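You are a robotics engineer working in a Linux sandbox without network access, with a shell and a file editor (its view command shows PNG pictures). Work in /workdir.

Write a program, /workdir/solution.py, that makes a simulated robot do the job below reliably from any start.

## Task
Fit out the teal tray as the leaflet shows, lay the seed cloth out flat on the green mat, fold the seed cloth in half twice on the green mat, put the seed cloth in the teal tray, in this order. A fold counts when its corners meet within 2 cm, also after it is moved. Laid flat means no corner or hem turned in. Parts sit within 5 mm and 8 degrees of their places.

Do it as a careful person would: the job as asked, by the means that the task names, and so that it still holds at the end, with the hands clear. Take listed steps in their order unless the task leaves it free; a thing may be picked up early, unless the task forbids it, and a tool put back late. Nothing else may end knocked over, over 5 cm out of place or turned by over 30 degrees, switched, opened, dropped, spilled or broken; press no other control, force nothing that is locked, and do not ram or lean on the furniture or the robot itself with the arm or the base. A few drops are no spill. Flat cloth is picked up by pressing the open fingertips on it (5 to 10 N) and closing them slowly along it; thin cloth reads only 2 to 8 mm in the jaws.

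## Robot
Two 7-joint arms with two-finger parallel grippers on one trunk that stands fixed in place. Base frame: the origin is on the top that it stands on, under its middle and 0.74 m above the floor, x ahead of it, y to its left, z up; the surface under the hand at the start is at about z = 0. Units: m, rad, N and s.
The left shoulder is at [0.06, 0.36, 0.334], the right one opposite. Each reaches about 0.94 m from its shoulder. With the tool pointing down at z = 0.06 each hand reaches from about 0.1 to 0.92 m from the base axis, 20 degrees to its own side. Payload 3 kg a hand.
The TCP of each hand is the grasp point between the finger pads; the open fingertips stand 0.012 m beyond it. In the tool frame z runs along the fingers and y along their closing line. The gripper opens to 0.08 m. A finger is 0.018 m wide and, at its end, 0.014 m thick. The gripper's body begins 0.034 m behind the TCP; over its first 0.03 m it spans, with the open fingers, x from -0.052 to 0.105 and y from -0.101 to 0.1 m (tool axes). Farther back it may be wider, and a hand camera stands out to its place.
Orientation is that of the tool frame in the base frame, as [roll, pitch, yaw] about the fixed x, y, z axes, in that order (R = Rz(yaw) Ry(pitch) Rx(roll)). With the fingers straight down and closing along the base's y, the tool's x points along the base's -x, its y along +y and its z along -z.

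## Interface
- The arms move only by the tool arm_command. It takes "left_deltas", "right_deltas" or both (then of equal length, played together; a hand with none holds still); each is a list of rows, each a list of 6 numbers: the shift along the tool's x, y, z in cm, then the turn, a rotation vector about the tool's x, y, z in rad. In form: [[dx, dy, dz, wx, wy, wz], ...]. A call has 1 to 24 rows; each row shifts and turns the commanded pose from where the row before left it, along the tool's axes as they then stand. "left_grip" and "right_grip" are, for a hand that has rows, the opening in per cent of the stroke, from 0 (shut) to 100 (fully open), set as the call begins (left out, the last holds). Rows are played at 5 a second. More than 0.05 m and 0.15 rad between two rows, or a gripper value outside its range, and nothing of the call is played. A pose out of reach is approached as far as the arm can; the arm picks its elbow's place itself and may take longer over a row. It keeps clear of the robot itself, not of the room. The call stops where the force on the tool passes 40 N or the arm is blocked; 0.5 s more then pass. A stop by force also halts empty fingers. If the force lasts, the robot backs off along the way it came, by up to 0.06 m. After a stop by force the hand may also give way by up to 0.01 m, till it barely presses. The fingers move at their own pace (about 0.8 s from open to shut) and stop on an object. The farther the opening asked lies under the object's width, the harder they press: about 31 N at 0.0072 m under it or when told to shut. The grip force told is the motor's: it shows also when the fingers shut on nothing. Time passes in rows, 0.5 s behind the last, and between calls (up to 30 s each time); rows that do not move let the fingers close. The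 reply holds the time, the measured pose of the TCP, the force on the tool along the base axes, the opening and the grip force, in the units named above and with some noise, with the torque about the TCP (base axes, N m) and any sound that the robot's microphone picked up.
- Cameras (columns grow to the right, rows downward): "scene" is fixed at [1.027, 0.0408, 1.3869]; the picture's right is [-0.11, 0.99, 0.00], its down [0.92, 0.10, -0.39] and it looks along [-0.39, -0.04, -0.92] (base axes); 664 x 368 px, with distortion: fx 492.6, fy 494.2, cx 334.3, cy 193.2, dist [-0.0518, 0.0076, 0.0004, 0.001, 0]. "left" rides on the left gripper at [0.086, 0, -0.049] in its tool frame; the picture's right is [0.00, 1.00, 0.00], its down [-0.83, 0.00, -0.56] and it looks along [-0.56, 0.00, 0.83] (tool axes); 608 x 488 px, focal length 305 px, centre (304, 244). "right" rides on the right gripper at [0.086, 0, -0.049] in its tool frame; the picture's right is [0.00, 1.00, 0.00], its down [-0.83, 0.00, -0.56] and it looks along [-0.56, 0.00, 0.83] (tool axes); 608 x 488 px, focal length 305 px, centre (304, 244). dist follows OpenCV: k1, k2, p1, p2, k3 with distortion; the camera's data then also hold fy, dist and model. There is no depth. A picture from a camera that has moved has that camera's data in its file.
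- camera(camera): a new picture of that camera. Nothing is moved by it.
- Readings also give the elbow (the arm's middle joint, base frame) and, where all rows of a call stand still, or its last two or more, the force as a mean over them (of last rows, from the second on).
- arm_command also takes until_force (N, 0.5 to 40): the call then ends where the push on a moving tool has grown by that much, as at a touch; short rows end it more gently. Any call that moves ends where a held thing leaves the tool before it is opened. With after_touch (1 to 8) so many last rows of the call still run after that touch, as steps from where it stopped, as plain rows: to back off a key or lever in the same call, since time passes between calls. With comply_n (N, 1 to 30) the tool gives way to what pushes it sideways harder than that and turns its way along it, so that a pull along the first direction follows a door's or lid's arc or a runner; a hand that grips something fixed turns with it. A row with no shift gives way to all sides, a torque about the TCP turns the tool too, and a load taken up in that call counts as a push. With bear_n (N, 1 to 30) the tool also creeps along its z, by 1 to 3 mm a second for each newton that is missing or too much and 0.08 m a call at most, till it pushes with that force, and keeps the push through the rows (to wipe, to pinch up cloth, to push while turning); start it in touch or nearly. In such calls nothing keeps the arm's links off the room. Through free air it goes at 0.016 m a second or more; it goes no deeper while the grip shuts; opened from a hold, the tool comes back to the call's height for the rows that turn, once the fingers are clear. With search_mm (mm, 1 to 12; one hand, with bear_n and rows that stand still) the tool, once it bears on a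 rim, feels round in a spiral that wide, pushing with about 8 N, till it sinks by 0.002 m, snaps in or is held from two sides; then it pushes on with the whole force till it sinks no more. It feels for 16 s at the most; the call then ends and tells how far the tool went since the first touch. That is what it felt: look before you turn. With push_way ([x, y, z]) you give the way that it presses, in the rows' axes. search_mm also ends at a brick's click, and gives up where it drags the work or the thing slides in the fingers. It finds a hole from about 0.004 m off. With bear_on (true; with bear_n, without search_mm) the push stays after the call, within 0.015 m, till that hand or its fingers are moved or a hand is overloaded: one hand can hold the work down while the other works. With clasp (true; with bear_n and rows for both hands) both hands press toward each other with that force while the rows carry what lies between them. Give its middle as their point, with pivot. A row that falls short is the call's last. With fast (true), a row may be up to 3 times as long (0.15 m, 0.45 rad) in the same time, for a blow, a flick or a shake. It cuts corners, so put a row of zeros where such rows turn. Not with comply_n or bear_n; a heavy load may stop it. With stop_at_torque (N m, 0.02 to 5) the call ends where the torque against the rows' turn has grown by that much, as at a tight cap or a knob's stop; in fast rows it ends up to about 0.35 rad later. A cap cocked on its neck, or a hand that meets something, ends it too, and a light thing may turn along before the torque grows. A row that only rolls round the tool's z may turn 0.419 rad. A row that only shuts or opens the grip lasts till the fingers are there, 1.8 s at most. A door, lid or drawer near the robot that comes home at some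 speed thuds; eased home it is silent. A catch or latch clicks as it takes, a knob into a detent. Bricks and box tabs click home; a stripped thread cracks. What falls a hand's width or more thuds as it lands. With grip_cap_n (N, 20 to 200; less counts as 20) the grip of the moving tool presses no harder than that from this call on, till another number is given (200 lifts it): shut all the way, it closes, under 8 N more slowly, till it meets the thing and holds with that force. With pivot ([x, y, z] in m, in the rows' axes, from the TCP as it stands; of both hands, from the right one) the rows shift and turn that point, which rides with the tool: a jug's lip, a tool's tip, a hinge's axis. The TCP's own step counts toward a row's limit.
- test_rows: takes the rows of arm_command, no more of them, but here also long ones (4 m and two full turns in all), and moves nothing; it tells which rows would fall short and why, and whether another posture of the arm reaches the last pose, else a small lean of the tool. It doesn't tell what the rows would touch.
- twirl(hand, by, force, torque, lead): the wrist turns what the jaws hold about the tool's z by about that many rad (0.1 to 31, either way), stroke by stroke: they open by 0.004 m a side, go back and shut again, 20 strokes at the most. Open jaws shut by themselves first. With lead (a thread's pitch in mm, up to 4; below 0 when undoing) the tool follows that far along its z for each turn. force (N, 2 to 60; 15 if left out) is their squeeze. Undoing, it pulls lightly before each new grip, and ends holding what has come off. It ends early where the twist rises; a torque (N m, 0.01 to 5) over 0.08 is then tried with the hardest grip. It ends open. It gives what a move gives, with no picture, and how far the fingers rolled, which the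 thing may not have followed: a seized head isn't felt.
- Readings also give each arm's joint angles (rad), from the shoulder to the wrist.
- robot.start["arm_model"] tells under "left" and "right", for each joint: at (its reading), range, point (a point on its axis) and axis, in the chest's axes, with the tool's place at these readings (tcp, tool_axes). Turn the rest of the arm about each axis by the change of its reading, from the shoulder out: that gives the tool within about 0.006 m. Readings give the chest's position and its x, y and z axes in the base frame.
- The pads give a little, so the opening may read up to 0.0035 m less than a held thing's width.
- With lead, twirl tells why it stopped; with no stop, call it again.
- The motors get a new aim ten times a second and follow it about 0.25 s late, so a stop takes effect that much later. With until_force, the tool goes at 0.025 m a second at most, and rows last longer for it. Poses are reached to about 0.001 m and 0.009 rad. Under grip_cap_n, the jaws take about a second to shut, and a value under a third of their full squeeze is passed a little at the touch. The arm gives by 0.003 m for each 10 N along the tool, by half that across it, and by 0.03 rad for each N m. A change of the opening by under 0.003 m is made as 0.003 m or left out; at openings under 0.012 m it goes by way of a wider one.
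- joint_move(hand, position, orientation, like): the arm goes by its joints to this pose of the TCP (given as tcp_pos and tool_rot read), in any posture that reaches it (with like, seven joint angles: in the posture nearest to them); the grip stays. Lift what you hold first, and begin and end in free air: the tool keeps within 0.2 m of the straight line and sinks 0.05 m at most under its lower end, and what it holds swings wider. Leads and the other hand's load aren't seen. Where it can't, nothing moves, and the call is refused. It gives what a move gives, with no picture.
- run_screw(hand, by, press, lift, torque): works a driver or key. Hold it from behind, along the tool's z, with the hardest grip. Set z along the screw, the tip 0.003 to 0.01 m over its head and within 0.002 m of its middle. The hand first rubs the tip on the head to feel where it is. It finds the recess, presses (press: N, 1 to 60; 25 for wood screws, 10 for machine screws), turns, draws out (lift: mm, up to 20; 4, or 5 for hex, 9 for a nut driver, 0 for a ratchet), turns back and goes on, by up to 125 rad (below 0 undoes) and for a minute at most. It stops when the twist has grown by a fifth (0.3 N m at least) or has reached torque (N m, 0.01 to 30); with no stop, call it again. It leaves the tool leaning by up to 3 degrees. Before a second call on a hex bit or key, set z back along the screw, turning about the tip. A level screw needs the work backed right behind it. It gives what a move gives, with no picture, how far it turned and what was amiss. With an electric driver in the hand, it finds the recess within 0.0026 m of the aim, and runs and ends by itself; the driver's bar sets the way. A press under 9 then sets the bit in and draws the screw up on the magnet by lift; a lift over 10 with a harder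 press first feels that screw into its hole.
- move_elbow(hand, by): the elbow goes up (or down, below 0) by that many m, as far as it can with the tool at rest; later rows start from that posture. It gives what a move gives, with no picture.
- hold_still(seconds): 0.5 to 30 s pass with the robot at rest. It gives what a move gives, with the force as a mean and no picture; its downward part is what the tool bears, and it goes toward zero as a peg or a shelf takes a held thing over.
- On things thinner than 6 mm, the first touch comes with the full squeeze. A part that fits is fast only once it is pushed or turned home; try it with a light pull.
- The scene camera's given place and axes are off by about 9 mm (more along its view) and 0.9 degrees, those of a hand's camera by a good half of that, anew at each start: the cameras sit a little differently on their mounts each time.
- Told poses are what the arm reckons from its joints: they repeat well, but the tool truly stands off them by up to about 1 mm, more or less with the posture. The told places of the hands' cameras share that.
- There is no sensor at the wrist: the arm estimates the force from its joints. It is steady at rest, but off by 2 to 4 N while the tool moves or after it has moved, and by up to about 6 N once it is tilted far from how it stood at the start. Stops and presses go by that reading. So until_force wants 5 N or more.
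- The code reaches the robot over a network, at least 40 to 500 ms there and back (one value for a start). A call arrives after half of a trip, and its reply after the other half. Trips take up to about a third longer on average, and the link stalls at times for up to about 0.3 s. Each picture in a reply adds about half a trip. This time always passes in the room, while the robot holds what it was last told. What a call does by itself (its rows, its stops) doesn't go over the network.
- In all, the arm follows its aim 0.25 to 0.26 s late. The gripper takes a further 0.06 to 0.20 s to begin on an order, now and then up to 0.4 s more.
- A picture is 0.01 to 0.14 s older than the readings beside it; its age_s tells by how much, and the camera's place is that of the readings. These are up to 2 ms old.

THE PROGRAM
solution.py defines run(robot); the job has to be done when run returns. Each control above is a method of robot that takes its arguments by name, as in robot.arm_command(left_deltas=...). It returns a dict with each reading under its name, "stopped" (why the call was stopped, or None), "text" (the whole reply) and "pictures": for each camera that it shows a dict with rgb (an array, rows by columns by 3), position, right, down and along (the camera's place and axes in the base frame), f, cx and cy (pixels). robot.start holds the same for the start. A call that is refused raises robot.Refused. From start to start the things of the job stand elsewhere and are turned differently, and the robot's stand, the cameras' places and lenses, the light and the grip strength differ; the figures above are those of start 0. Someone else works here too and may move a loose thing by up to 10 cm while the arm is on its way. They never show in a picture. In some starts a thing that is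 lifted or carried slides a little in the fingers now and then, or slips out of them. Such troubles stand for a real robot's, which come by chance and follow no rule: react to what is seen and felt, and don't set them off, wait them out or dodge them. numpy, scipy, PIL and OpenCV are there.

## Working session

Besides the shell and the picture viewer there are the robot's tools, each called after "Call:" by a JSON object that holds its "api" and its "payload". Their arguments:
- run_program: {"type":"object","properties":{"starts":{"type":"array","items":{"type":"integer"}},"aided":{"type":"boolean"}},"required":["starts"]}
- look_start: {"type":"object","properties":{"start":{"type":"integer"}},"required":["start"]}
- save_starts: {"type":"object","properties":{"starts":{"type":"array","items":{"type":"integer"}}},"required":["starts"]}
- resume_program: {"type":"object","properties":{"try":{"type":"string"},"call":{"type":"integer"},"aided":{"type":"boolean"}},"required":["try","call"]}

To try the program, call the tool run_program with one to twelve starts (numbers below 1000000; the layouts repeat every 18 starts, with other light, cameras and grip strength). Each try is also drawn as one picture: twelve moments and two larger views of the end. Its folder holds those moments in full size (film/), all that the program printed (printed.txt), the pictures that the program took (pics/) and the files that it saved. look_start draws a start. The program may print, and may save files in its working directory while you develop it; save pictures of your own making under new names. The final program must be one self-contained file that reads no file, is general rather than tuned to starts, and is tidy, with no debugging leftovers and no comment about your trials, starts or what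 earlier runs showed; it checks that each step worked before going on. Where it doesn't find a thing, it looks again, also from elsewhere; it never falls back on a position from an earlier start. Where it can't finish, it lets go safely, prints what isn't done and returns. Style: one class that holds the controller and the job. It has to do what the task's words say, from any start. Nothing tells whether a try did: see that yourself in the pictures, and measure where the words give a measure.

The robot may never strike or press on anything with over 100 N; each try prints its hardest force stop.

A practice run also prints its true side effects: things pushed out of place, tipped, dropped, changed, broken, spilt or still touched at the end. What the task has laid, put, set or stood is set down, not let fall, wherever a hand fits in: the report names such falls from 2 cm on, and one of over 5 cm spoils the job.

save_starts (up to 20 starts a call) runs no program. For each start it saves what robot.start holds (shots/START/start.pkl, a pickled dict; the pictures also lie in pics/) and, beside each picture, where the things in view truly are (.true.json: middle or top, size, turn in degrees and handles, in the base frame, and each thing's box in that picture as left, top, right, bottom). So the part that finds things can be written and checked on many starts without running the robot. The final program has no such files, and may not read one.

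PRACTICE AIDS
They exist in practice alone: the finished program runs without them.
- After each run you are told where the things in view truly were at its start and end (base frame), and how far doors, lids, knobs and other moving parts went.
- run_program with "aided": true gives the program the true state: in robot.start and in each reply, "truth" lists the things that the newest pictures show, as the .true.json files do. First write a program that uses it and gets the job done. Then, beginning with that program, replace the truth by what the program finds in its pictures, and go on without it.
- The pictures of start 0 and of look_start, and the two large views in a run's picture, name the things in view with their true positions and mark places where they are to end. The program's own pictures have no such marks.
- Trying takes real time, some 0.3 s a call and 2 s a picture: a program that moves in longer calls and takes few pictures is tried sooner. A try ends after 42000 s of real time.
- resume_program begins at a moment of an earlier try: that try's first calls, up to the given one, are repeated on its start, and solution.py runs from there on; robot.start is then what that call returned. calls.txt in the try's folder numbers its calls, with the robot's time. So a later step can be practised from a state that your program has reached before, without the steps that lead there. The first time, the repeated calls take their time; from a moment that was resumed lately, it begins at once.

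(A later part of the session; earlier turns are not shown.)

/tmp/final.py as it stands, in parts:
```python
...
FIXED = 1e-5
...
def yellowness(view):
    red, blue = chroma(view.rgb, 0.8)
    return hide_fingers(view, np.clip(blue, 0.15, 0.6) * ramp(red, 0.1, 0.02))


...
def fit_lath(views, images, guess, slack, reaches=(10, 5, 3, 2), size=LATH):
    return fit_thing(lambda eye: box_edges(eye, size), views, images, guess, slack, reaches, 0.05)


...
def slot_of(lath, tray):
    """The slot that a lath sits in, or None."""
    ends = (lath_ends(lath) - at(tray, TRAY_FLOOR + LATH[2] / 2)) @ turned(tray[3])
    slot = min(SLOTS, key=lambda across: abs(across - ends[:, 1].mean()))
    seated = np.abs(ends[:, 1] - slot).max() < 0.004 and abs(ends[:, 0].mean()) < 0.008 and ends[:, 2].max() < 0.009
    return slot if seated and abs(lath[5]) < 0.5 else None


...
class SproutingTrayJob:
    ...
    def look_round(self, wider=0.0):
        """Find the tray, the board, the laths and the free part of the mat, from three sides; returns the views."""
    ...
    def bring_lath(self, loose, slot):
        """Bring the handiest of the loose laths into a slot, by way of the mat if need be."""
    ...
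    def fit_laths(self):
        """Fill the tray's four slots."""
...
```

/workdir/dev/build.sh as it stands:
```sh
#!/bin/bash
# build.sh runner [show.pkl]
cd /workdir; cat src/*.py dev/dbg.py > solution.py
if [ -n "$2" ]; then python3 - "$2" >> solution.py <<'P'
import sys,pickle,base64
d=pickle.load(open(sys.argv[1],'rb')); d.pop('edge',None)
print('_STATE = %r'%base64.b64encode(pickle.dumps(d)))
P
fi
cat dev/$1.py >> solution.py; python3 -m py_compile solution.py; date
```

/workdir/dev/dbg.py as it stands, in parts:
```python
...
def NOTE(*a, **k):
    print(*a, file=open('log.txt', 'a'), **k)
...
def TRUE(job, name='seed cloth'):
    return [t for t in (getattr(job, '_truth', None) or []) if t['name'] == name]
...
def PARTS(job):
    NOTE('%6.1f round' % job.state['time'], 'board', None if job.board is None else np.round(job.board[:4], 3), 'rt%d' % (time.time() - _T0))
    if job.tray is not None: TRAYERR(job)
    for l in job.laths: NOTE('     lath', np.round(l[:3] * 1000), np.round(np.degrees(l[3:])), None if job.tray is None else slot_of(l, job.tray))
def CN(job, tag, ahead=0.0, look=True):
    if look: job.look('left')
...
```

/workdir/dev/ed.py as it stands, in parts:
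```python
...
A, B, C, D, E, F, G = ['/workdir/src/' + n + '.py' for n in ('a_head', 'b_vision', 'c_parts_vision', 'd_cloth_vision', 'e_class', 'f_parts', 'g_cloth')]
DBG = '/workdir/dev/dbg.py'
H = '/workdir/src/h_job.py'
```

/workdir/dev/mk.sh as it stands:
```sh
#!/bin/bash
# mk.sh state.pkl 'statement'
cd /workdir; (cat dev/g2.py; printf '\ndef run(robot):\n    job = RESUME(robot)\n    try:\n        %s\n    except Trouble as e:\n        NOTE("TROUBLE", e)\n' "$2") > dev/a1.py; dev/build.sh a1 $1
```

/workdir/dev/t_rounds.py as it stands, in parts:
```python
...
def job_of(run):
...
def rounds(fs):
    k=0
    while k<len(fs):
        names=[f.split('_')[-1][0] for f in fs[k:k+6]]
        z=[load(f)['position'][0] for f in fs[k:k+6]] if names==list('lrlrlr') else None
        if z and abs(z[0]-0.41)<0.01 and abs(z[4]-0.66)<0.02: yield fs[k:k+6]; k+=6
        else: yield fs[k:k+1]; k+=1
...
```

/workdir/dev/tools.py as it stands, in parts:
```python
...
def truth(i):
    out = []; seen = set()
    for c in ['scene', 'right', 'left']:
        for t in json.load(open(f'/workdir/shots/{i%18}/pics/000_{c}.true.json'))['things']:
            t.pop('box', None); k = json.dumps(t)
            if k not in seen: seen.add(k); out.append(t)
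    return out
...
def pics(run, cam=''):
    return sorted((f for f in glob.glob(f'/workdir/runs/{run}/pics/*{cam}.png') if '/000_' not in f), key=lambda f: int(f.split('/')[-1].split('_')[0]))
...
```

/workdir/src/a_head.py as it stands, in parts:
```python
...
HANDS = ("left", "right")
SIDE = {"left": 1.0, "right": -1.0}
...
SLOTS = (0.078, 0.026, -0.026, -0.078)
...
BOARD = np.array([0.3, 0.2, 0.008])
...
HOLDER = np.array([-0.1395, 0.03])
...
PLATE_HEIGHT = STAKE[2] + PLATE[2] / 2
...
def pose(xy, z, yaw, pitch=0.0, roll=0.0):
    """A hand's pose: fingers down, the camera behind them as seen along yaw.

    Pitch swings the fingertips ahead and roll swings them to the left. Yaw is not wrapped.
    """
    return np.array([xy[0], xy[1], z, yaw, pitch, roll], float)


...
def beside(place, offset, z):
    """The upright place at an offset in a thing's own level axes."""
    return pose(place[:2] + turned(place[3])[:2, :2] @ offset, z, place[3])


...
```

View /tmp/a.png

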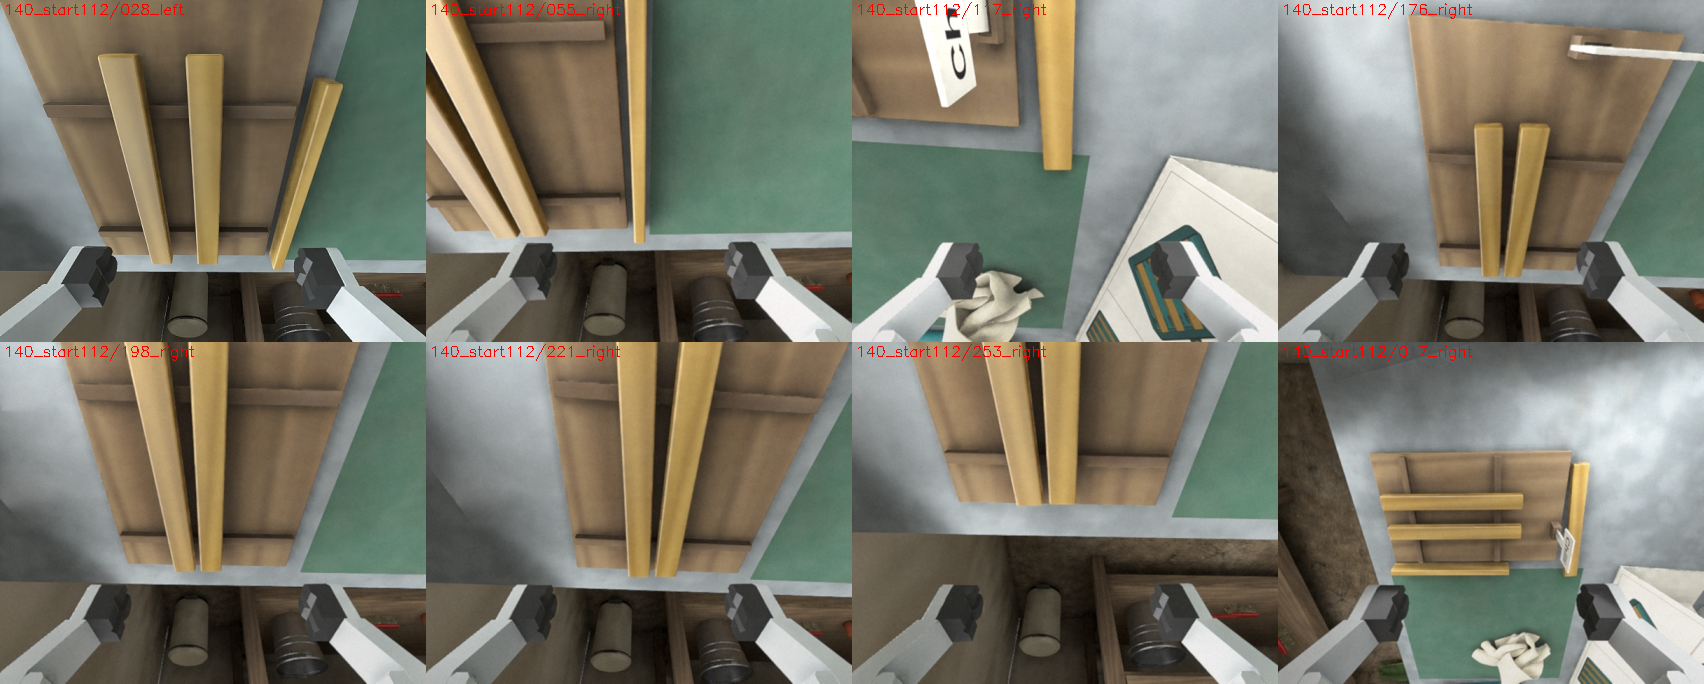

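View /tmp/b.png

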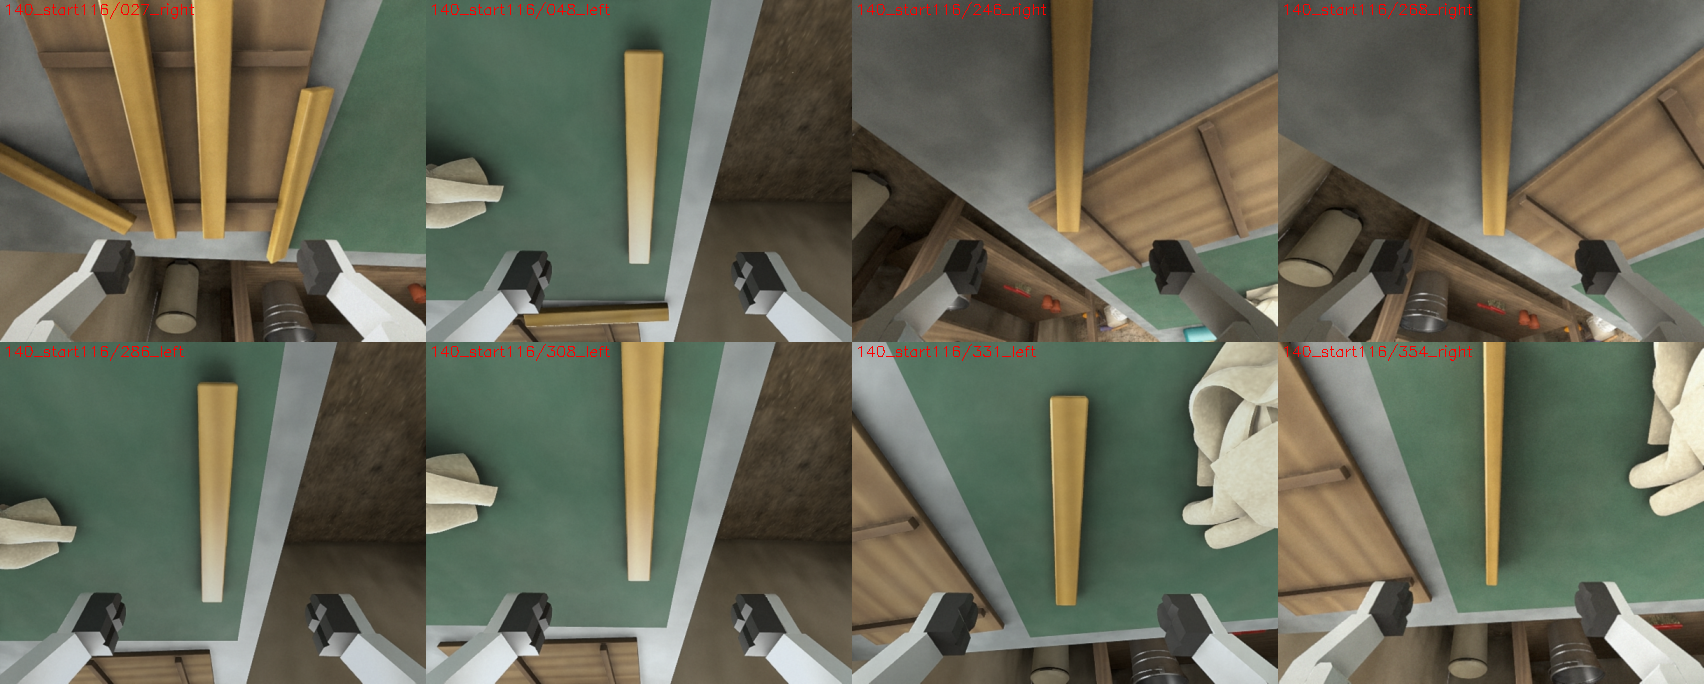

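```bash
cd /workdir && cat > dev/mkstate.py <<'E'
"""mkstate.py run lastcall out.pkl : the job's state after the look round that ends at or before a call"""
import sys; sys.path.insert(0,'/workdir/dev')
from t_rounds import *
run,last,out=sys.argv[1],int(sys.argv[2]),sys.argv[3]
job,fs=job_of(run)
R=[r for r in rounds(fs) if len(r)==6 and int(r[-1].split('/')[-1].split('_')[0])<=last][-1]
job.queue=list(R); job.look_round()
job.label=beside(job.board,HOLDER,BOARD[2]+PLATE_HEIGHT)
aim={h:pose((0,0),0,-1.5*SIDE[h]) for h in HANDS}
pickle.dump(dict(truth=[],mat=job.mat,leaflet=job.leaflet,gains=job.gains,mounts=job.mounts,tray=job.tray,board=job.board,laths=job.laths,label=job.label,aim=aim),open(out,'wb'))
print(R[-1])
E
python3 dev/mkstate.py 140_start112 21 /tmp/s112a.pkl; python3 dev/mkstate.py 140_start116 242 /tmp/s116a.pkl; cat dev/g2.py | head; cat dev/callof.py; sed -n 12,36p runs/140_start112/calls.txt | tr '\n' ';'; dev/mk.sh /tmp/s112a.pkl 'job.bring_lath(job.laths, SLOTS[0])'
```

```text
/workdir/runs/140_start112/pics/021_right.png
/workdir/runs/140_start116/pics/242_right.png

def CLOSE(self, c, tag):
    self.move({'left': self.rest_pose('left')})
    self.move({'right': [pose(c, 0.15, 2.4, 0.1), pose(c + 0.01 * way(2.4), 0.045, 2.4, 0.1)]}, opening=STROKE, rest=1)
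    HEMV(self, tag)
def HEMPULL(self, force=9, inset=0.008):
    edge = self.see_cloth(); SHOW(self, edge); shape = shape_of(edge); k = shape.lengths.argmin()
    ends = sorted([shape.corners[k], shape.corners[(k + 1) % 4]], key=lambda c: -c[1]); inward = left_of(unit(shape.sides[k])); out = unit(ends[0] - ends[1])
    CLOSE(self, ends[1], 'before')
    poses = {h: pose(c + inset * inward - SIDE[h] * out * (0.03 if h == 'left' else -0.003), 0.024, -SIDE[h] * np.pi / 2) for h, c in zip(HANDS, ends)}
import sys,re
# call number of the look after fold 1, and the show file after it
for d in sys.argv[1:]:
    L=open('runs/'+d+'/log.txt').read().split('\n'); i=next(k for k,l in enumerate(L) if 'CN FOLDED' in l)
    t=float(next(l for l in L[i:] if ' pressed ' in l).split()[0]); sh=next(l for l in L[i:] if l.startswith('show')).split()[1]
    c=[l.split() for l in open('runs/'+d+'/calls.txt') if 'camera' in l and float(l.split()[1])<t]
    print(d,c[-1][0],'show',sh)
12 16.7 s camera;13 19.5 s arm_command;14 19.8 s camera;15 20.2 s camera;16 23.1 s arm_command;17 23.4 s camera;18 23.8 s camera;19 30.0 s arm_command;20 35.0 s arm_command;21 40.5 s arm_command;22 41.6 s arm_command;23 41.9 s camera;24 43.4 s arm_command;25 45.0 s arm_command;26 47.1 s arm_command;27 49.0 s arm_command;28 50.3 s arm_command;29 51.7 s arm_command;30 53.2 s arm_command;31 57.3 s arm_command;32 57.5 s camera;33 57.9 s camera;34 61.5 s arm_command;35 61.7 s camera;36 62.1 s camera;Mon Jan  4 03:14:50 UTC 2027
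```

Call:
{"api": "resume_program", "payload": {"try": "140_start112", "call": 18, "aided": true}}

```text
start 112: the program ran to its end; ended at 49 s after 13 calls; force stops 0; side effects: none; picture: runs/141_start112/film.png
truly, at the start (base frame, m): teal tray middle [0.522, 0.372, 0.016], turned 94.0 degrees; bamboo lath middle [0.356, -0.233, 0.006], turned 4.0 degrees; bamboo lath middle [0.56, -0.287, 0.022], turned 90.0 degrees; bamboo lath middle [0.56, -0.233, 0.022], turned 90.0 degrees; bamboo lath middle [0.577, -0.146, 0.012], turned 175.0 degrees; white seed label middle [0.391, -0.23, 0.049], turned 90.0 degrees; seed cloth middle [0.447, 0.104, 0.026], its own corners [[0.55, 0.122, 0.013], [0.466, 0.117, 0.001], [0.357, 0.12, 0.001], [0.464, 0.063, 0.04]], 15% lying open; green mat top [0.51, 0.055, 0.0], turned 90.0 degrees; teal tray top [0.528, 0.372, 0.016], turned 94.0 degrees; parts board middle [0.53, -0.26, 0.014], turned 90.0 degrees; leaflet middle [0.176, 0.078, 0.133], turned 85.0 degrees
truly, at the end (base frame, m): teal tray middle [0.522, 0.372, 0.016], turned 94.0 degrees; bamboo lath middle [0.356, -0.233, 0.006], turned 4.0 degrees; bamboo lath middle [0.56, -0.287, 0.022], turned 90.0 degrees; bamboo lath middle [0.57, -0.26, 0.022], turned -89.0 degrees; bamboo lath middle [0.577, -0.146, 0.012], turned 175.0 degrees; white seed label middle [0.391, -0.23, 0.049], turned 90.0 degrees; seed cloth middle [0.447, 0.104, 0.026], its own corners [[0.55, 0.122, 0.013], [0.466, 0.117, 0.001], [0.357, 0.12, 0.001], [0.464, 0.063, 0.04]], 15% lying open; green mat top [0.51, 0.055, 0.0], turned 90.0 degrees; teal tray top [0.528, 0.372, 0.016], turned 94.0 degrees; parts board middle [0.53, -0.26, 0.014],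 turned 90.0 degrees
```

```bash
cd /workdir && cat runs/141_start112/log.txt | cut -c1-420; tail -14 runs/141_start112/calls.txt | tr '\n' ';'; grep -c camera runs/140_start116/calls.txt; python3 - <<'E'
import sys; sys.path.insert(0,'dev')
from tools import *
for run in ('140_start116','140_start112'):
    c=[l.split()[0] for l in open(f'runs/{run}/calls.txt') if 'camera' in l]
    print([(a,f.split('/')[-1][:5]) for a,f in zip(c,pics(run))][-45:])
E
```

```text
   hover left [ 1.  -1.1  5.9] 0.61 bite 9.0 open 46 s 40
  42.9 lowered   l [ 521 -232   31] F[-1 -1  0] w46.0 g0 |  rt30
  44.7 shut      l [ 520 -232   30] F[-1 -1  0] w23.0 g41 |  rt32
  47.5 lifted    l [ 521 -232   99] F[-1  0  1] w23.0 g41 |  rt36
  49.0 SHORT left [ 0.539  0.373  0.201  0.064 -0.25   0.   ] off 585 [ 0.94  0.75 -0.07  1.37  0.07  1.03  0.86] [0.228, 0.1411, 0.5092] stopped in row 4 (left hand): the held thing left the tool; the commanded pose is now the measured one || left joints allow a turn about the tool's z of: [4.887, -1.396] stopped in row 4 (left hand): the held thing left the tool; the commanded pose is now the measured one
TROUBLE what was held slipped from the fingers
18 23.8 s camera;19 25.1 s hold_still;20 26.1 s arm_command;21 30.8 s arm_command;22 36.4 s arm_command;23 37.5 s arm_command;24 37.7 s camera;25 39.2 s arm_command;26 40.8 s arm_command;27 42.9 s arm_command;28 44.7 s arm_command;29 46.0 s arm_command;30 47.5 s arm_command;31 49.0 s arm_command;83
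[('157', '187_l'), ('158', '188_r'), ('160', '190_l'), ('161', '191_r'), ('165', '196_l'), ('180', '213_l'), ('188', '221_l'), ('190', '223_l'), ('192', '226_l'), ('200', '234_l'), ('201', '235_r'), ('203', '237_l'), ('204', '238_r'), ('206', '241_l'), ('207', '242_r'), ('211', '246_r'), ('220', '256_l'), ('221', '257_r'), ('223', '259_l'), ('224', '260_r'), ('226', '262_l'), ('227', '263_r'), ('231', '268_r'), ('248', '286_l'), ('257', '296_l'), ('258', '297_r'), ('260', '299_l'), ('261', '300_r'), ('263', '302_l'), ('264', '303_r'), ('268', '308_l'), ('277', '317_l'), ('278', '318_r'), ('281', '322_l'), ('282', '323_r'), ('284', '325_l'), ('285', '326_r'), ('290', '331_l'), ('299', '341_l'), ('300', '342_r'), ('302', '344_l'), ('303', '345_r'), ('305', '347_l'), ('306', '348_r'), ('311', '354_r')]
[('83', '102_l'), ('84', '104_r'), ('86', '106_l'), ('87', '107_r'), ('90', '111_l'), ('91', '112_r'), ('95', '117_r'), ('112', '137_l'), ('120', '146_l'), ('122', '148_l'), ('124', '151_l'), ('132', '159_l'), ('133', '161_r'), ('135', '163_l'), ('136', '164_r'), ('138', '166_l'), ('139', '167_r'), ('146', '176_r'), ('155', '185_l'), ('156', '186_r'), ('158', '189_l'), ('159', '190_r'), ('161', '192_l'), ('162', '193_r'), ('166', '198_r'), ('175', '208_l'), ('176', '209_r'), ('179', '212_l'), ('180', '213_r'), ('182', '215_l'), ('183', '216_r'), ('187', '221_r'), ('196', '230_l'), ('197', '231_r'), ('199', '234_l'), ('200', '235_r'), ('202', '237_l'), ('203', '238_r'), ('205', '240_l'), ('206', '241_r'), ('208', '244_l'), ('209', '245_r'), ('211', '247_l'), ('212', '248_r'), ('216', '253_r')]
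```

```bash
cd /workdir && cat >> dev/g2.py <<'E'

def GO_ON(self):
    slots = [slot_of(lath, self.tray) for lath in self.laths]
    try:
        self.bring_lath([lath for lath, slot in zip(self.laths, slots) if slot is None], [s for s in SLOTS if s not in slots][0])
    except Trouble as e:
        NOTE('TROUBLE', e)
    self.fit_laths()
E
python3 - <<'E'
s=open('/workdir/dev/dbg.py').read()
s=s.replace("""None if job.tray is None else slot_of(l, job.tray))
def CN""","""None if job.tray is None else slot_of(l, job.tray), *[(t['centre'], t['yaw'], t['tilt']) for t in TRUE(job, 'bamboo lath') if np.linalg.norm(l[:2] - t['centre'][:2]) < 0.015])
def CN""")
open('/workdir/dev/dbg.py','w').write(s)
E
dev/mk.sh /tmp/s116a.pkl 'GO_ON(job)'
```

```text
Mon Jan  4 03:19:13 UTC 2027
```

Call:
{"api": "resume_program", "payload": {"try": "140_start116", "call": 207, "aided": true}}

```text
start 116: the program ran to its end; ended at 513 s after 103 calls; force stops 0; side effects: none; picture: runs/142_start116/film.png
truly, at the start (base frame, m): teal tray middle [0.53, 0.331, 0.016], turned 84.0 degrees; bamboo lath middle [0.58, -0.466, 0.016], turned 148.0 degrees; bamboo lath middle [0.547, -0.345, 0.022], turned 94.0 degrees; bamboo lath middle [0.543, -0.291, 0.022], turned 94.0 degrees; bamboo lath middle [0.599, -0.211, 0.016], turned 101.0 degrees; white seed label middle [0.374, -0.3, 0.049], turned 94.0 degrees; seed cloth middle [0.433, 0.049, 0.026], its own corners [[0.541, 0.042, 0.011], [0.457, 0.052, 0.002], [0.346, 0.091, 0.001], [0.447, 0.005, 0.024]], 15% lying open; green mat top [0.51, 0.005, 0.0], turned 90.0 degrees; teal tray top [0.537, 0.33, 0.016], turned 84.0 degrees; parts board middle [0.515, -0.32, 0.014], turned 94.0 degrees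; leaflet middle [0.196, -0.021, 0.133], turned 81.0 degrees
truly, at the end (base frame, m): teal tray middle [0.53, 0.332, 0.016], turned 84.0 degrees; bamboo lath middle [0.529, 0.253, 0.01], turned -96.0 degrees; bamboo lath middle [0.54, 0.357, 0.01], turned 84.0 degrees; bamboo lath middle [0.534, 0.305, 0.01], turned -96.0 degrees; bamboo lath middle [0.544, 0.408, 0.01], turned 84.0 degrees; white seed label middle [0.374, -0.3, 0.049], turned 94.0 degrees; seed cloth middle [0.433, 0.049, 0.026], its own corners [[0.541, 0.042, 0.011], [0.457, 0.052, 0.002], [0.346, 0.091, 0.001], [0.447, 0.005, 0.024]], 15% lying open; green mat top [0.51, 0.005, 0.0], turned 90.0 degrees; teal tray top [0.537, 0.331, 0.016], turned 84.0 degrees; parts board middle [0.515, -0.32, 0.014], turned 94.0 degrees
```

```bash
cd /workdir && grep -v "0.078\|0.026 \|0.026$\|tray \[" runs/142_start116/log.txt | cut -c1-200
```

```text
   hover right [ -1.6   3.3 -14.4] 0.64 bite 6.0 open 46 s 0
 362.6 lowered   r [ 579 -465   25] F[-1  0  2] w46.0 g0 |  rt285
 364.4 shut      r [ 579 -465   25] F[-1  0  2] w23.1 g34 |  rt287
 367.0 SHORT right [ 0.579 -0.464  0.092  0.997  0.106  0.   ] off 1 [ 0.08  0.37 -0.26  2.3   0.43  0.47 -1.55] [0.2502, -0.3669, 0.6001] stopped in row 3 (right hand): the held thing left the tool; 
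TROUBLE what was held slipped from the fingers
 376.6 round board [ 0.514 -0.321  0.004  0.068] rt303
     lath [ 581. -468.   16.] [61. -7. -9.] None ([0.581, -0.467, 0.016], 151.0, 5)
   hover right [ -2.2  -2.5 -10.6] 0.7 bite 9.0 open 46 s 0
 397.3 lowered   r [ 578 -470   25] F[-1  0  2] w46.0 g0 |  rt315
 398.5 shut      r [ 578 -471   25] F[-1  0  2] w23.1 g34 |  rt317
 400.8 lifted    r [ 578 -470   93] F[-1  0  0] w23.1 g34 |  rt319
   stage [0.66  0.034 0.006 1.571 0.    0.   ] [0.66  0.034 0.015 1.571 0.    0.   ]
 409.0 lowered   r [660  35  15] F[-2  0  4] w23.1 g34 |  rt328
   unwind right [ 0.45 -0.39 -0.68  2.26 -0.25  1.2  -0.4 ] [-0.3  -0.3   0.    2.27  0.    1.17 -0.6 ] [-0. -0. -0. -3.  4.  2.]
   hover left [0.3 2.5 2.5] 0.67 bite 9.0 open 46 s 40
 432.9 lowered   l [660  76  15] F[ 3 -2  0] w46.0 g0 |  rt344
 434.1 shut      l [660  76  15] F[ 3 -2  0] w23.1 g35 |  rt345
 436.1 SHORT left [ 0.66   0.076  0.083 -1.568  0.     0.   ] off 29 [ 0.52  0.74 -0.08  1.74  0.08  0.67 -1.18] [0.3011, 0.2299, 0.5121] stopped in row 2 (left hand): the held thing left the tool; th
TROUBLE what was held slipped from the fingers
 446.6 round board [ 0.514 -0.321  0.004  0.068] rt360
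     lath [650.  37.   8.] [-88.   0.   9.] None ([0.651, 0.039, 0.006], -178.0, 0)
   hover left [1.  0.9 0.8] 0.87 bite 9.0 open 46 s 40
 465.8 lowered   l [650  78  17] F[ 4  0 -2] w45.8 g0 |  rt372
 467.0 shut      l [650  78  17] F[ 4  0 -2] w23.1 g35 |  rt373
 469.3 lifted    l [650  78  85] F[ 2 -1 -2] w23.1 g34 |  rt375
   in hand [ 39.2   0.6 -14.1   0.  102.2  -0. ] 0.92 -9.2
   stayed [ 4.7  0.4 13.3] 0.69
 483.2 lowered   l [488 258  26] F[ 2  0 -2] w22.9 g34 | stopped in row 2 (left hand): the force on the tool changed by as much as was asked; the commanded pose now li rt392
   short 5.6
   in hand [ 38.    0.4 -19.2   0.  115.8  -0. ] 0.96 -9.2
   stayed [  2.9  -1.2 -11.6] 0.77
 495.4 lowered   l [489 257  25] F[ 2  0 -1] w22.9 g34 | stopped in row 10 (left hand): the force on the tool changed by as much as was asked; the commanded pose now l rt405
   short 0.6
   unwind left [ 1.23 -0.46 -1.13  2.41 -0.49  1.2   0.02] [ 0.06 -0.2  -0.02  2.44 -0.08  1.08 -0.32] [ 0.  0. -0. -2.  5.  2.]
 512.5 round board [ 0.514 -0.321  0.002  0.066] rt423
```

```bash
cd /workdir && grep -n "def fit_edges" -A42 src/b_vision.py; nproc; cat > dev/t_roll.py <<'E'
import sys; sys.path.insert(0,'/workdir/dev')
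from t_rounds import *
import multiprocessing as mp
def one(a):
    run,k=a
    cv2.setNumThreads(1)
    job,fs=job_of(run); R=[r for r in rounds(fs) if len(r)==6][k]
    job.queue=list(R); V=job.look_round(); I=[yellowness(v) for v in V]
    T=[t for t in truth(int(run.split('start')[1])) if t['name']=='bamboo lath' and 'centre' in t]
    out=[]
    for l in job.laths:
        if slot_of(l,job.tray) is not None: continue
        t=min(T,key=lambda t:np.linalg.norm(l[:2]-t['centre'][:2])); t=t if np.linalg.norm(l[:2]-t['centre'][:2])<0.012 else dict(centre=[0,0,-.001],tilt=-1)
        s0=fit_lath(V,I,l,[0.01,0.01,0.008,0.05,0.06,0.3],(3,2))[1]
        lv=[fit_lath(V,I,pose(l,z,l[3],0,r),[0.01,0.01,0.002,0.05,FIXED,FIXED]) for z,r in ((0.006,0),(0.012,np.pi/2),(0.022,0))]
        out.append((t['tilt'],t['centre'][2],'%s %2d true z %2.0f tilt %2d | est z %2.0f p %3.0f r %3.0f share %.2f | '%(run[-3:],k,t['centre'][2]*1000,t['tilt'],l[2]*1000,*np.degrees(l[4:]),s0)+'  '.join('%.2f z%2.0f'%(s,p[2]*1000) for p,s in lv)))
    return out
if __name__=='__main__':
    jobs=[('139_start%d'%n,0) for n in range(96,108)]+[('140_start%d'%n,0) for n in range(108,114)]+[('140_start116',k) for k in (1,6,7,8)]+[('140_start112',1)]
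    with mp.Pool(4) as P: rows=sum(P.map(one,jobs),[])
    for r in sorted(rows): print(r[2])
E
OMP_NUM_THREADS=1 python3 dev/t_roll.py
```

```text
100:def fit_edges(model, params, guess, slack, images, reach, least):
101-    """One round of fitting a model's edges to pictures, looking so many pixels to either side.
102-
103-    model(params) lists (view, points, tangents, outward) for each image; slack is how far each
104-    parameter may well be from the guess. Returns the parameters and the share of edge that fits.
105-    """
106-    hits = [find_edges(view, image, *edges, reach, least) for (view, *edges), image in zip(model(params), images)]
107-
108-    def misses(trial):
109-        return np.concatenate([((project(view, points) - pixels) * normals).sum(1)[found]
110-                               for (view, points, *_), (pixels, normals, found, _) in zip(model(trial), hits)])
111-
112-    params = least_squares(lambda trial: np.append(misses(trial), (trial - guess) / slack), params,
113-                           x_scale=slack, loss="cauchy", f_scale=max(0.5, reach / 4), max_nfev=25).x
114-    return params, np.sum(np.abs(misses(params)) < 1.2) / max(20, sum(seen.sum() for *_, seen in hits))
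115-
116-
117-def hide_fingers(view, image):
118-    return np.where(finger_mask(view), np.nan, image).astype(np.float32)
119-
120-
121-# ---------------------------------------------------------------- the mat and the cameras' mounts
122-
123-def locate_mat(views):
124-    """The mat's middle, turn and size, roughly, or None."""
125-    grid = table_grid((0.15, -0.6), (0.9, 0.6), 0.003)
126-    green = np.any([sample(mat_mask(v.rgb).astype(np.float32), project(v, at(grid, 0.0))) > 0.5 for v in views], 0)
127-    edge = contour_of(cv2.morphologyEx(green.astype(np.uint8), cv2.MORPH_OPEN, np.ones((7, 7))), grid)
128-    if edge is None or abs(area_of(edge)) < 0.06:
129-        return None
130-    centre, size, degrees = cv2.minAreaRect(edge.astype(np.float32))
131-    return np.array([*centre, wrap(np.radians(degrees), np.pi / 2), np.mean(size)])
132-
133-
134-def calibrate(views, mat):
135-    """Find the mat and how each hand's camera truly sits, from views of the mat's edges."""
136-    gains = {}
137-    for hand in HANDS:
138-        green = np.vstack([v.rgb[mat_mask(v.rgb)] for v in views if v.hand == hand])
139-        logs = np.log(np.median(green, 0) + 4.0)
140-        red, blue = logs[1] - logs[[0, 2]] - MAT_CHROMA
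141-        gains[hand] = np.exp([red, 0.0, blue]).astype(np.float32)
142-    images = []
2
112  1 true z -1 tilt -1 | est z 23 p  -1 r  -1 share 0.74 | 0.65 z22  0.34 z22  0.65 z22
116  1 true z -1 tilt -1 | est z  9 p   0 r  16 share 0.85 | 0.82 z 5  0.54 z15  0.82 z 7
116  6 true z -1 tilt -1 | est z  9 p   0 r -15 share 0.98 | 0.84 z 6  0.43 z-1  0.85 z 6
116  7 true z -1 tilt -1 | est z  8 p  -0 r   6 share 0.92 | 0.94 z 6  0.55 z 8  0.94 z 6
116  8 true z -1 tilt -1 | est z 11 p  -0 r  24 share 0.78 | 0.63 z13  0.83 z12  0.63 z13
100  0 true z  6 tilt  0 | est z  9 p   1 r  18 share 0.54 | 0.55 z 2  0.61 z-3  0.55 z 1
100  0 true z  6 tilt  0 | est z  9 p  -0 r -15 share 0.59 | 0.64 z 4  0.48 z13  0.64 z 4
101  0 true z  6 tilt  0 | est z 10 p   0 r  22 share 0.68 | 0.54 z 5  0.59 z-0  0.54 z 5
107  0 true z  6 tilt  0 | est z 10 p  -0 r -17 share 0.81 | 0.69 z 7  0.48 z 9  0.69 z 7
109  0 true z  6 tilt  0 | est z  7 p   0 r  -4 share 0.52 | 0.50 z 2  0.60 z-1  0.50 z 2
110  0 true z  6 tilt  0 | est z 11 p  -1 r  25 share 0.65 | 0.65 z 4  0.50 z-1  0.65 z 4
112  0 true z  6 tilt  0 | est z  8 p  -0 r -11 share 0.66 | 0.64 z 3  0.45 z-3  0.64 z 3
112  1 true z  6 tilt  0 | est z 11 p  -1 r  31 share 0.62 | 0.57 z 3  0.50 z-2  0.57 z 3
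100  0 true z 22 tilt  0 | est z 23 p   0 r  -5 share 0.61 | 0.57 z21  0.46 z19  0.57 z22
100  0 true z 22 tilt  0 | est z 23 p  -0 r   9 share 0.61 | 0.60 z21  0.38 z16  0.60 z21
101  0 true z 22 tilt  0 | est z 18 p  -0 r   2 share 0.82 | 0.81 z17  0.48 z23  0.82 z17
101  0 true z 22 tilt  0 | est z 22 p   0 r  -3 share 0.74 | 0.63 z21  0.53 z17  0.63 z21
101  0 true z 22 tilt  0 | est z 22 p   1 r  -2 share 0.73 | 0.65 z21  0.35 z16  0.66 z21
102  0 true z 22 tilt  0 | est z 21 p  -0 r  -1 share 0.69 | 0.62 z21  0.46 z19  0.62 z21
102  0 true z 22 tilt  0 | est z 21 p  -0 r  -8 share 0.60 | 0.58 z20  0.46 z21  0.58 z20
103  0 true z 22 tilt  0 | est z 21 p   1 r  -2 share 0.82 | 0.82 z19  0.55 z12  0.83 z19
103  0 true z 22 tilt  0 | est z 23 p   0 r -21 share 0.70 | 0.57 z22  0.44 z29  0.57 z22
103  0 true z 22 tilt  0 | est z 24 p   0 r  -0 share 0.66 | 0.61 z24  0.60 z22  0.62 z24
104  0 true z 22 tilt  0 | est z 18 p   1 r  47 share 0.79 | 0.80 z18  0.40 z25  0.73 z20
104  0 true z 22 tilt  0 | est z 22 p   0 r   6 share 0.65 | 0.60 z20  0.54 z17  0.60 z20
104  0 true z 22 tilt  0 | est z 22 p   1 r  -8 share 0.67 | 0.57 z20  0.31 z15  0.57 z21
105  0 true z 22 tilt  0 | est z 23 p   1 r -14 share 0.60 | 0.56 z21  0.45 z28  0.56 z21
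105  0 true z 22 tilt  0 | est z 24 p   1 r  -6 share 0.62 | 0.54 z22  0.46 z23  0.54 z22
106  0 true z 22 tilt  0 | est z 18 p  -0 r  -2 share 0.72 | 0.72 z17  0.37 z23  0.71 z17
106  0 true z 22 tilt  0 | est z 21 p   0 r   4 share 0.63 | 0.54 z21  0.33 z15  0.54 z21
106  0 true z 22 tilt  0 | est z 22 p   1 r   5 share 0.60 | 0.53 z20  0.49 z22  0.53 z20
107  0 true z 22 tilt  0 | est z 21 p   0 r   4 share 0.60 | 0.66 z20  0.60 z15  0.66 z20
107  0 true z 22 tilt  0 | est z 21 p   0 r  -1 share 0.67 | 0.64 z20  0.36 z14  0.64 z20
108  0 true z 22 tilt  0 | est z 21 p   0 r  -5 share 0.64 | 0.61 z20  0.48 z15  0.61 z20
108  0 true z 22 tilt  0 | est z 21 p   1 r  -3 share 0.65 | 0.58 z20  0.37 z14  0.58 z20
109  0 true z 22 tilt  0 | est z 19 p  -0 r  61 share 0.61 | 0.50 z22  0.49 z22  0.50 z22
109  0 true z 22 tilt  0 | est z 21 p   0 r  -2 share 0.78 | 0.67 z21  0.49 z18  0.67 z21
110  0 true z 22 tilt  0 | est z 21 p   0 r  -2 share 0.67 | 0.53 z20  0.36 z16  0.53 z20
110  0 true z 22 tilt  0 | est z 22 p   0 r  -8 share 0.66 | 0.59 z21  0.38 z15  0.60 z21
110  0 true z 22 tilt  0 | est z 22 p   1 r  -5 share 0.81 | 0.77 z21  0.46 z23  0.78 z22
111  0 true z 22 tilt  0 | est z 22 p   0 r  -9 share 0.70 | 0.60 z22  0.40 z16  0.60 z22
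111  0 true z 22 tilt  0 | est z 22 p   1 r  -0 share 0.66 | 0.61 z23  0.33 z16  0.61 z23
112  0 true z 22 tilt  0 | est z 21 p   0 r   2 share 0.67 | 0.57 z20  0.48 z18  0.58 z20
112  0 true z 22 tilt  0 | est z 22 p   0 r  10 share 0.62 | 0.51 z20  0.48 z 9  0.51 z20
112  1 true z 22 tilt  0 | est z 22 p   0 r -14 share 0.76 | 0.61 z21  0.49 z23  0.61 z21
113  0 true z 22 tilt  0 | est z 22 p   0 r -18 share 0.77 | 0.61 z21  0.49 z11  0.61 z21
113  0 true z 22 tilt  0 | est z 23 p   1 r  -7 share 0.65 | 0.64 z23  0.45 z20  0.65 z23
116  1 true z 22 tilt  0 | est z 22 p   1 r -16 share 0.80 | 0.64 z20  0.44 z16  0.64 z21
t96  0 true z 22 tilt  0 | est z 22 p   0 r  -4 share 0.75 | 0.71 z20  0.49 z17  0.70 z20
t96  0 true z 22 tilt  0 | est z 22 p  -0 r  -5 share 0.67 | 0.53 z21  0.44 z22  0.53 z21
t97  0 true z 22 tilt  0 | est z 22 p  -0 r -18 share 0.76 | 0.66 z23  0.35 z17  0.65 z23
t97  0 true z 22 tilt  0 | est z 23 p  -0 r  -8 share 0.93 | 0.88 z21  0.49 z23  0.88 z21
t97  0 true z 22 tilt  0 | est z 24 p  -0 r   5 share 0.90 | 0.85 z22  0.47 z18  0.85 z22
t98  0 true z 22 tilt  0 | est z 21 p   0 r  -4 share 0.75 | 0.67 z21  0.50 z18  0.67 z21
t98  0 true z 22 tilt  0 | est z 21 p   1 r  -6 share 0.62 | 0.58 z20  0.36 z11  0.59 z21
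t99  0 true z 22 tilt  0 | est z 22 p   0 r  -9 share 0.82 | 0.78 z21  0.39 z15  0.78 z21
t99  0 true z 22 tilt  0 | est z 23 p   0 r  37 share 0.74 | 0.72 z20  0.54 z19  0.72 z21
104  0 true z 11 tilt  2 | est z 11 p  -4 r  29 share 0.71 | 0.54 z11  0.38 z21  0.54 z15
103  0 true z 10 tilt  3 | est z 14 p  -3 r -21 share 0.74 | 0.51 z 9  0.45 z20  0.52 z10
t96  0 true z 11 tilt  3 | est z 12 p   3 r  13 share 0.87 | 0.69 z11  0.49 z 4  0.68 z11
t99  0 true z 11 tilt  3 | est z 16 p   3 r -48 share 0.77 | 0.61 z16  0.42 z12  0.61 z16
106  0 true z 10 tilt  4 | est z 10 p  -3 r  22 share 0.86 | 0.67 z10  0.41 z23  0.67 z10
108  0 true z 12 tilt  4 | est z 13 p  -4 r  -3 share 0.83 | 0.68 z10  0.40 z20  0.68 z10
105  0 true z 14 tilt  4 | est z 15 p  -5 r -23 share 0.76 | 0.53 z14  0.30 z16  0.52 z14
111  0 true z 18 tilt  4 | est z 16 p  -5 r  -3 share 0.81 | 0.59 z18  0.35 z13  0.59 z20
113  0 true z 19 tilt  4 | est z 20 p  -5 r  -3 share 0.86 | 0.57 z13  0.41 z16  0.58 z23
102  0 true z 22 tilt  4 | est z 19 p  -5 r  52 share 0.77 | 0.59 z16  0.35 z19  0.56 z17
113  0 true z 11 tilt  5 | est z 10 p   2 r  -5 share 0.73 | 0.67 z 8  0.43 z17  0.66 z 8
102  0 true z 15 tilt  5 | est z 17 p   5 r  18 share 0.72 | 0.35 z20  0.36 z14  0.36 z21
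111  0 true z 15 tilt  5 | est z 16 p   6 r  -2 share 0.84 | 0.50 z21  0.37 z29  0.52 z21
116  1 true z 16 tilt  5 | est z 16 p  -6 r  20 share 0.76 | 0.53 z14  0.49 z28  0.57 z27
t98  0 true z 16 tilt  5 | est z 14 p  -6 r -14 share 0.81 | 0.51 z17  0.45 z25  0.51 z17
105  0 true z 13 tilt  8 | est z 16 p   2 r -11 share 0.82 | 0.68 z18  0.35 z13  0.68 z19
t99  0 true z 16 tilt  8 | est z 18 p  -4 r -13 share 0.85 | 0.60 z16  0.46 z17  0.60 z16
109  0 true z 10 tilt 24 | est z 10 p  -1 r -23 share 0.73 | 0.55 z11  0.41 z12  0.55 z11
108  0 true z 10 tilt 25 | est z 10 p  -0 r -17 share 0.88 | 0.67 z10  0.47 z11  0.68 z10
t96  0 true z 11 tilt 26 | est z 13 p  -0 r -23 share 0.77 | 0.76 z11  0.49 z12  0.76 z11
t97  0 true z 18 tilt 37 | est z 13 p  -4 r  70 share 0.45 | 0.42 z22  0.30 z12  0.45 z22
116  1 true z 16 tilt 40 | est z 12 p  -0 r   0 share 0.85 | 0.85 z11  0.38 z11  0.85 z11
t98  0 true z 16 tilt 40 | est z 11 p   2 r -23 share 0.85 | 0.76 z10  0.43 z13  0.76 z11
107  0 true z 12 tilt 90 | est z 12 p  -2 r  86 share 0.62 | 0.26 z13  0.60 z10  0.32 z11
112  0 true z 12 tilt 90 | est z 14 p   0 r  89 share 0.82 | 0.44 z 9  0.81 z13  0.44 z 9
112  1 true z 12 tilt 90 | est z 15 p  -0 r  88 share 0.69 | 0.36 z11  0.69 z14  0.36 z11
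```

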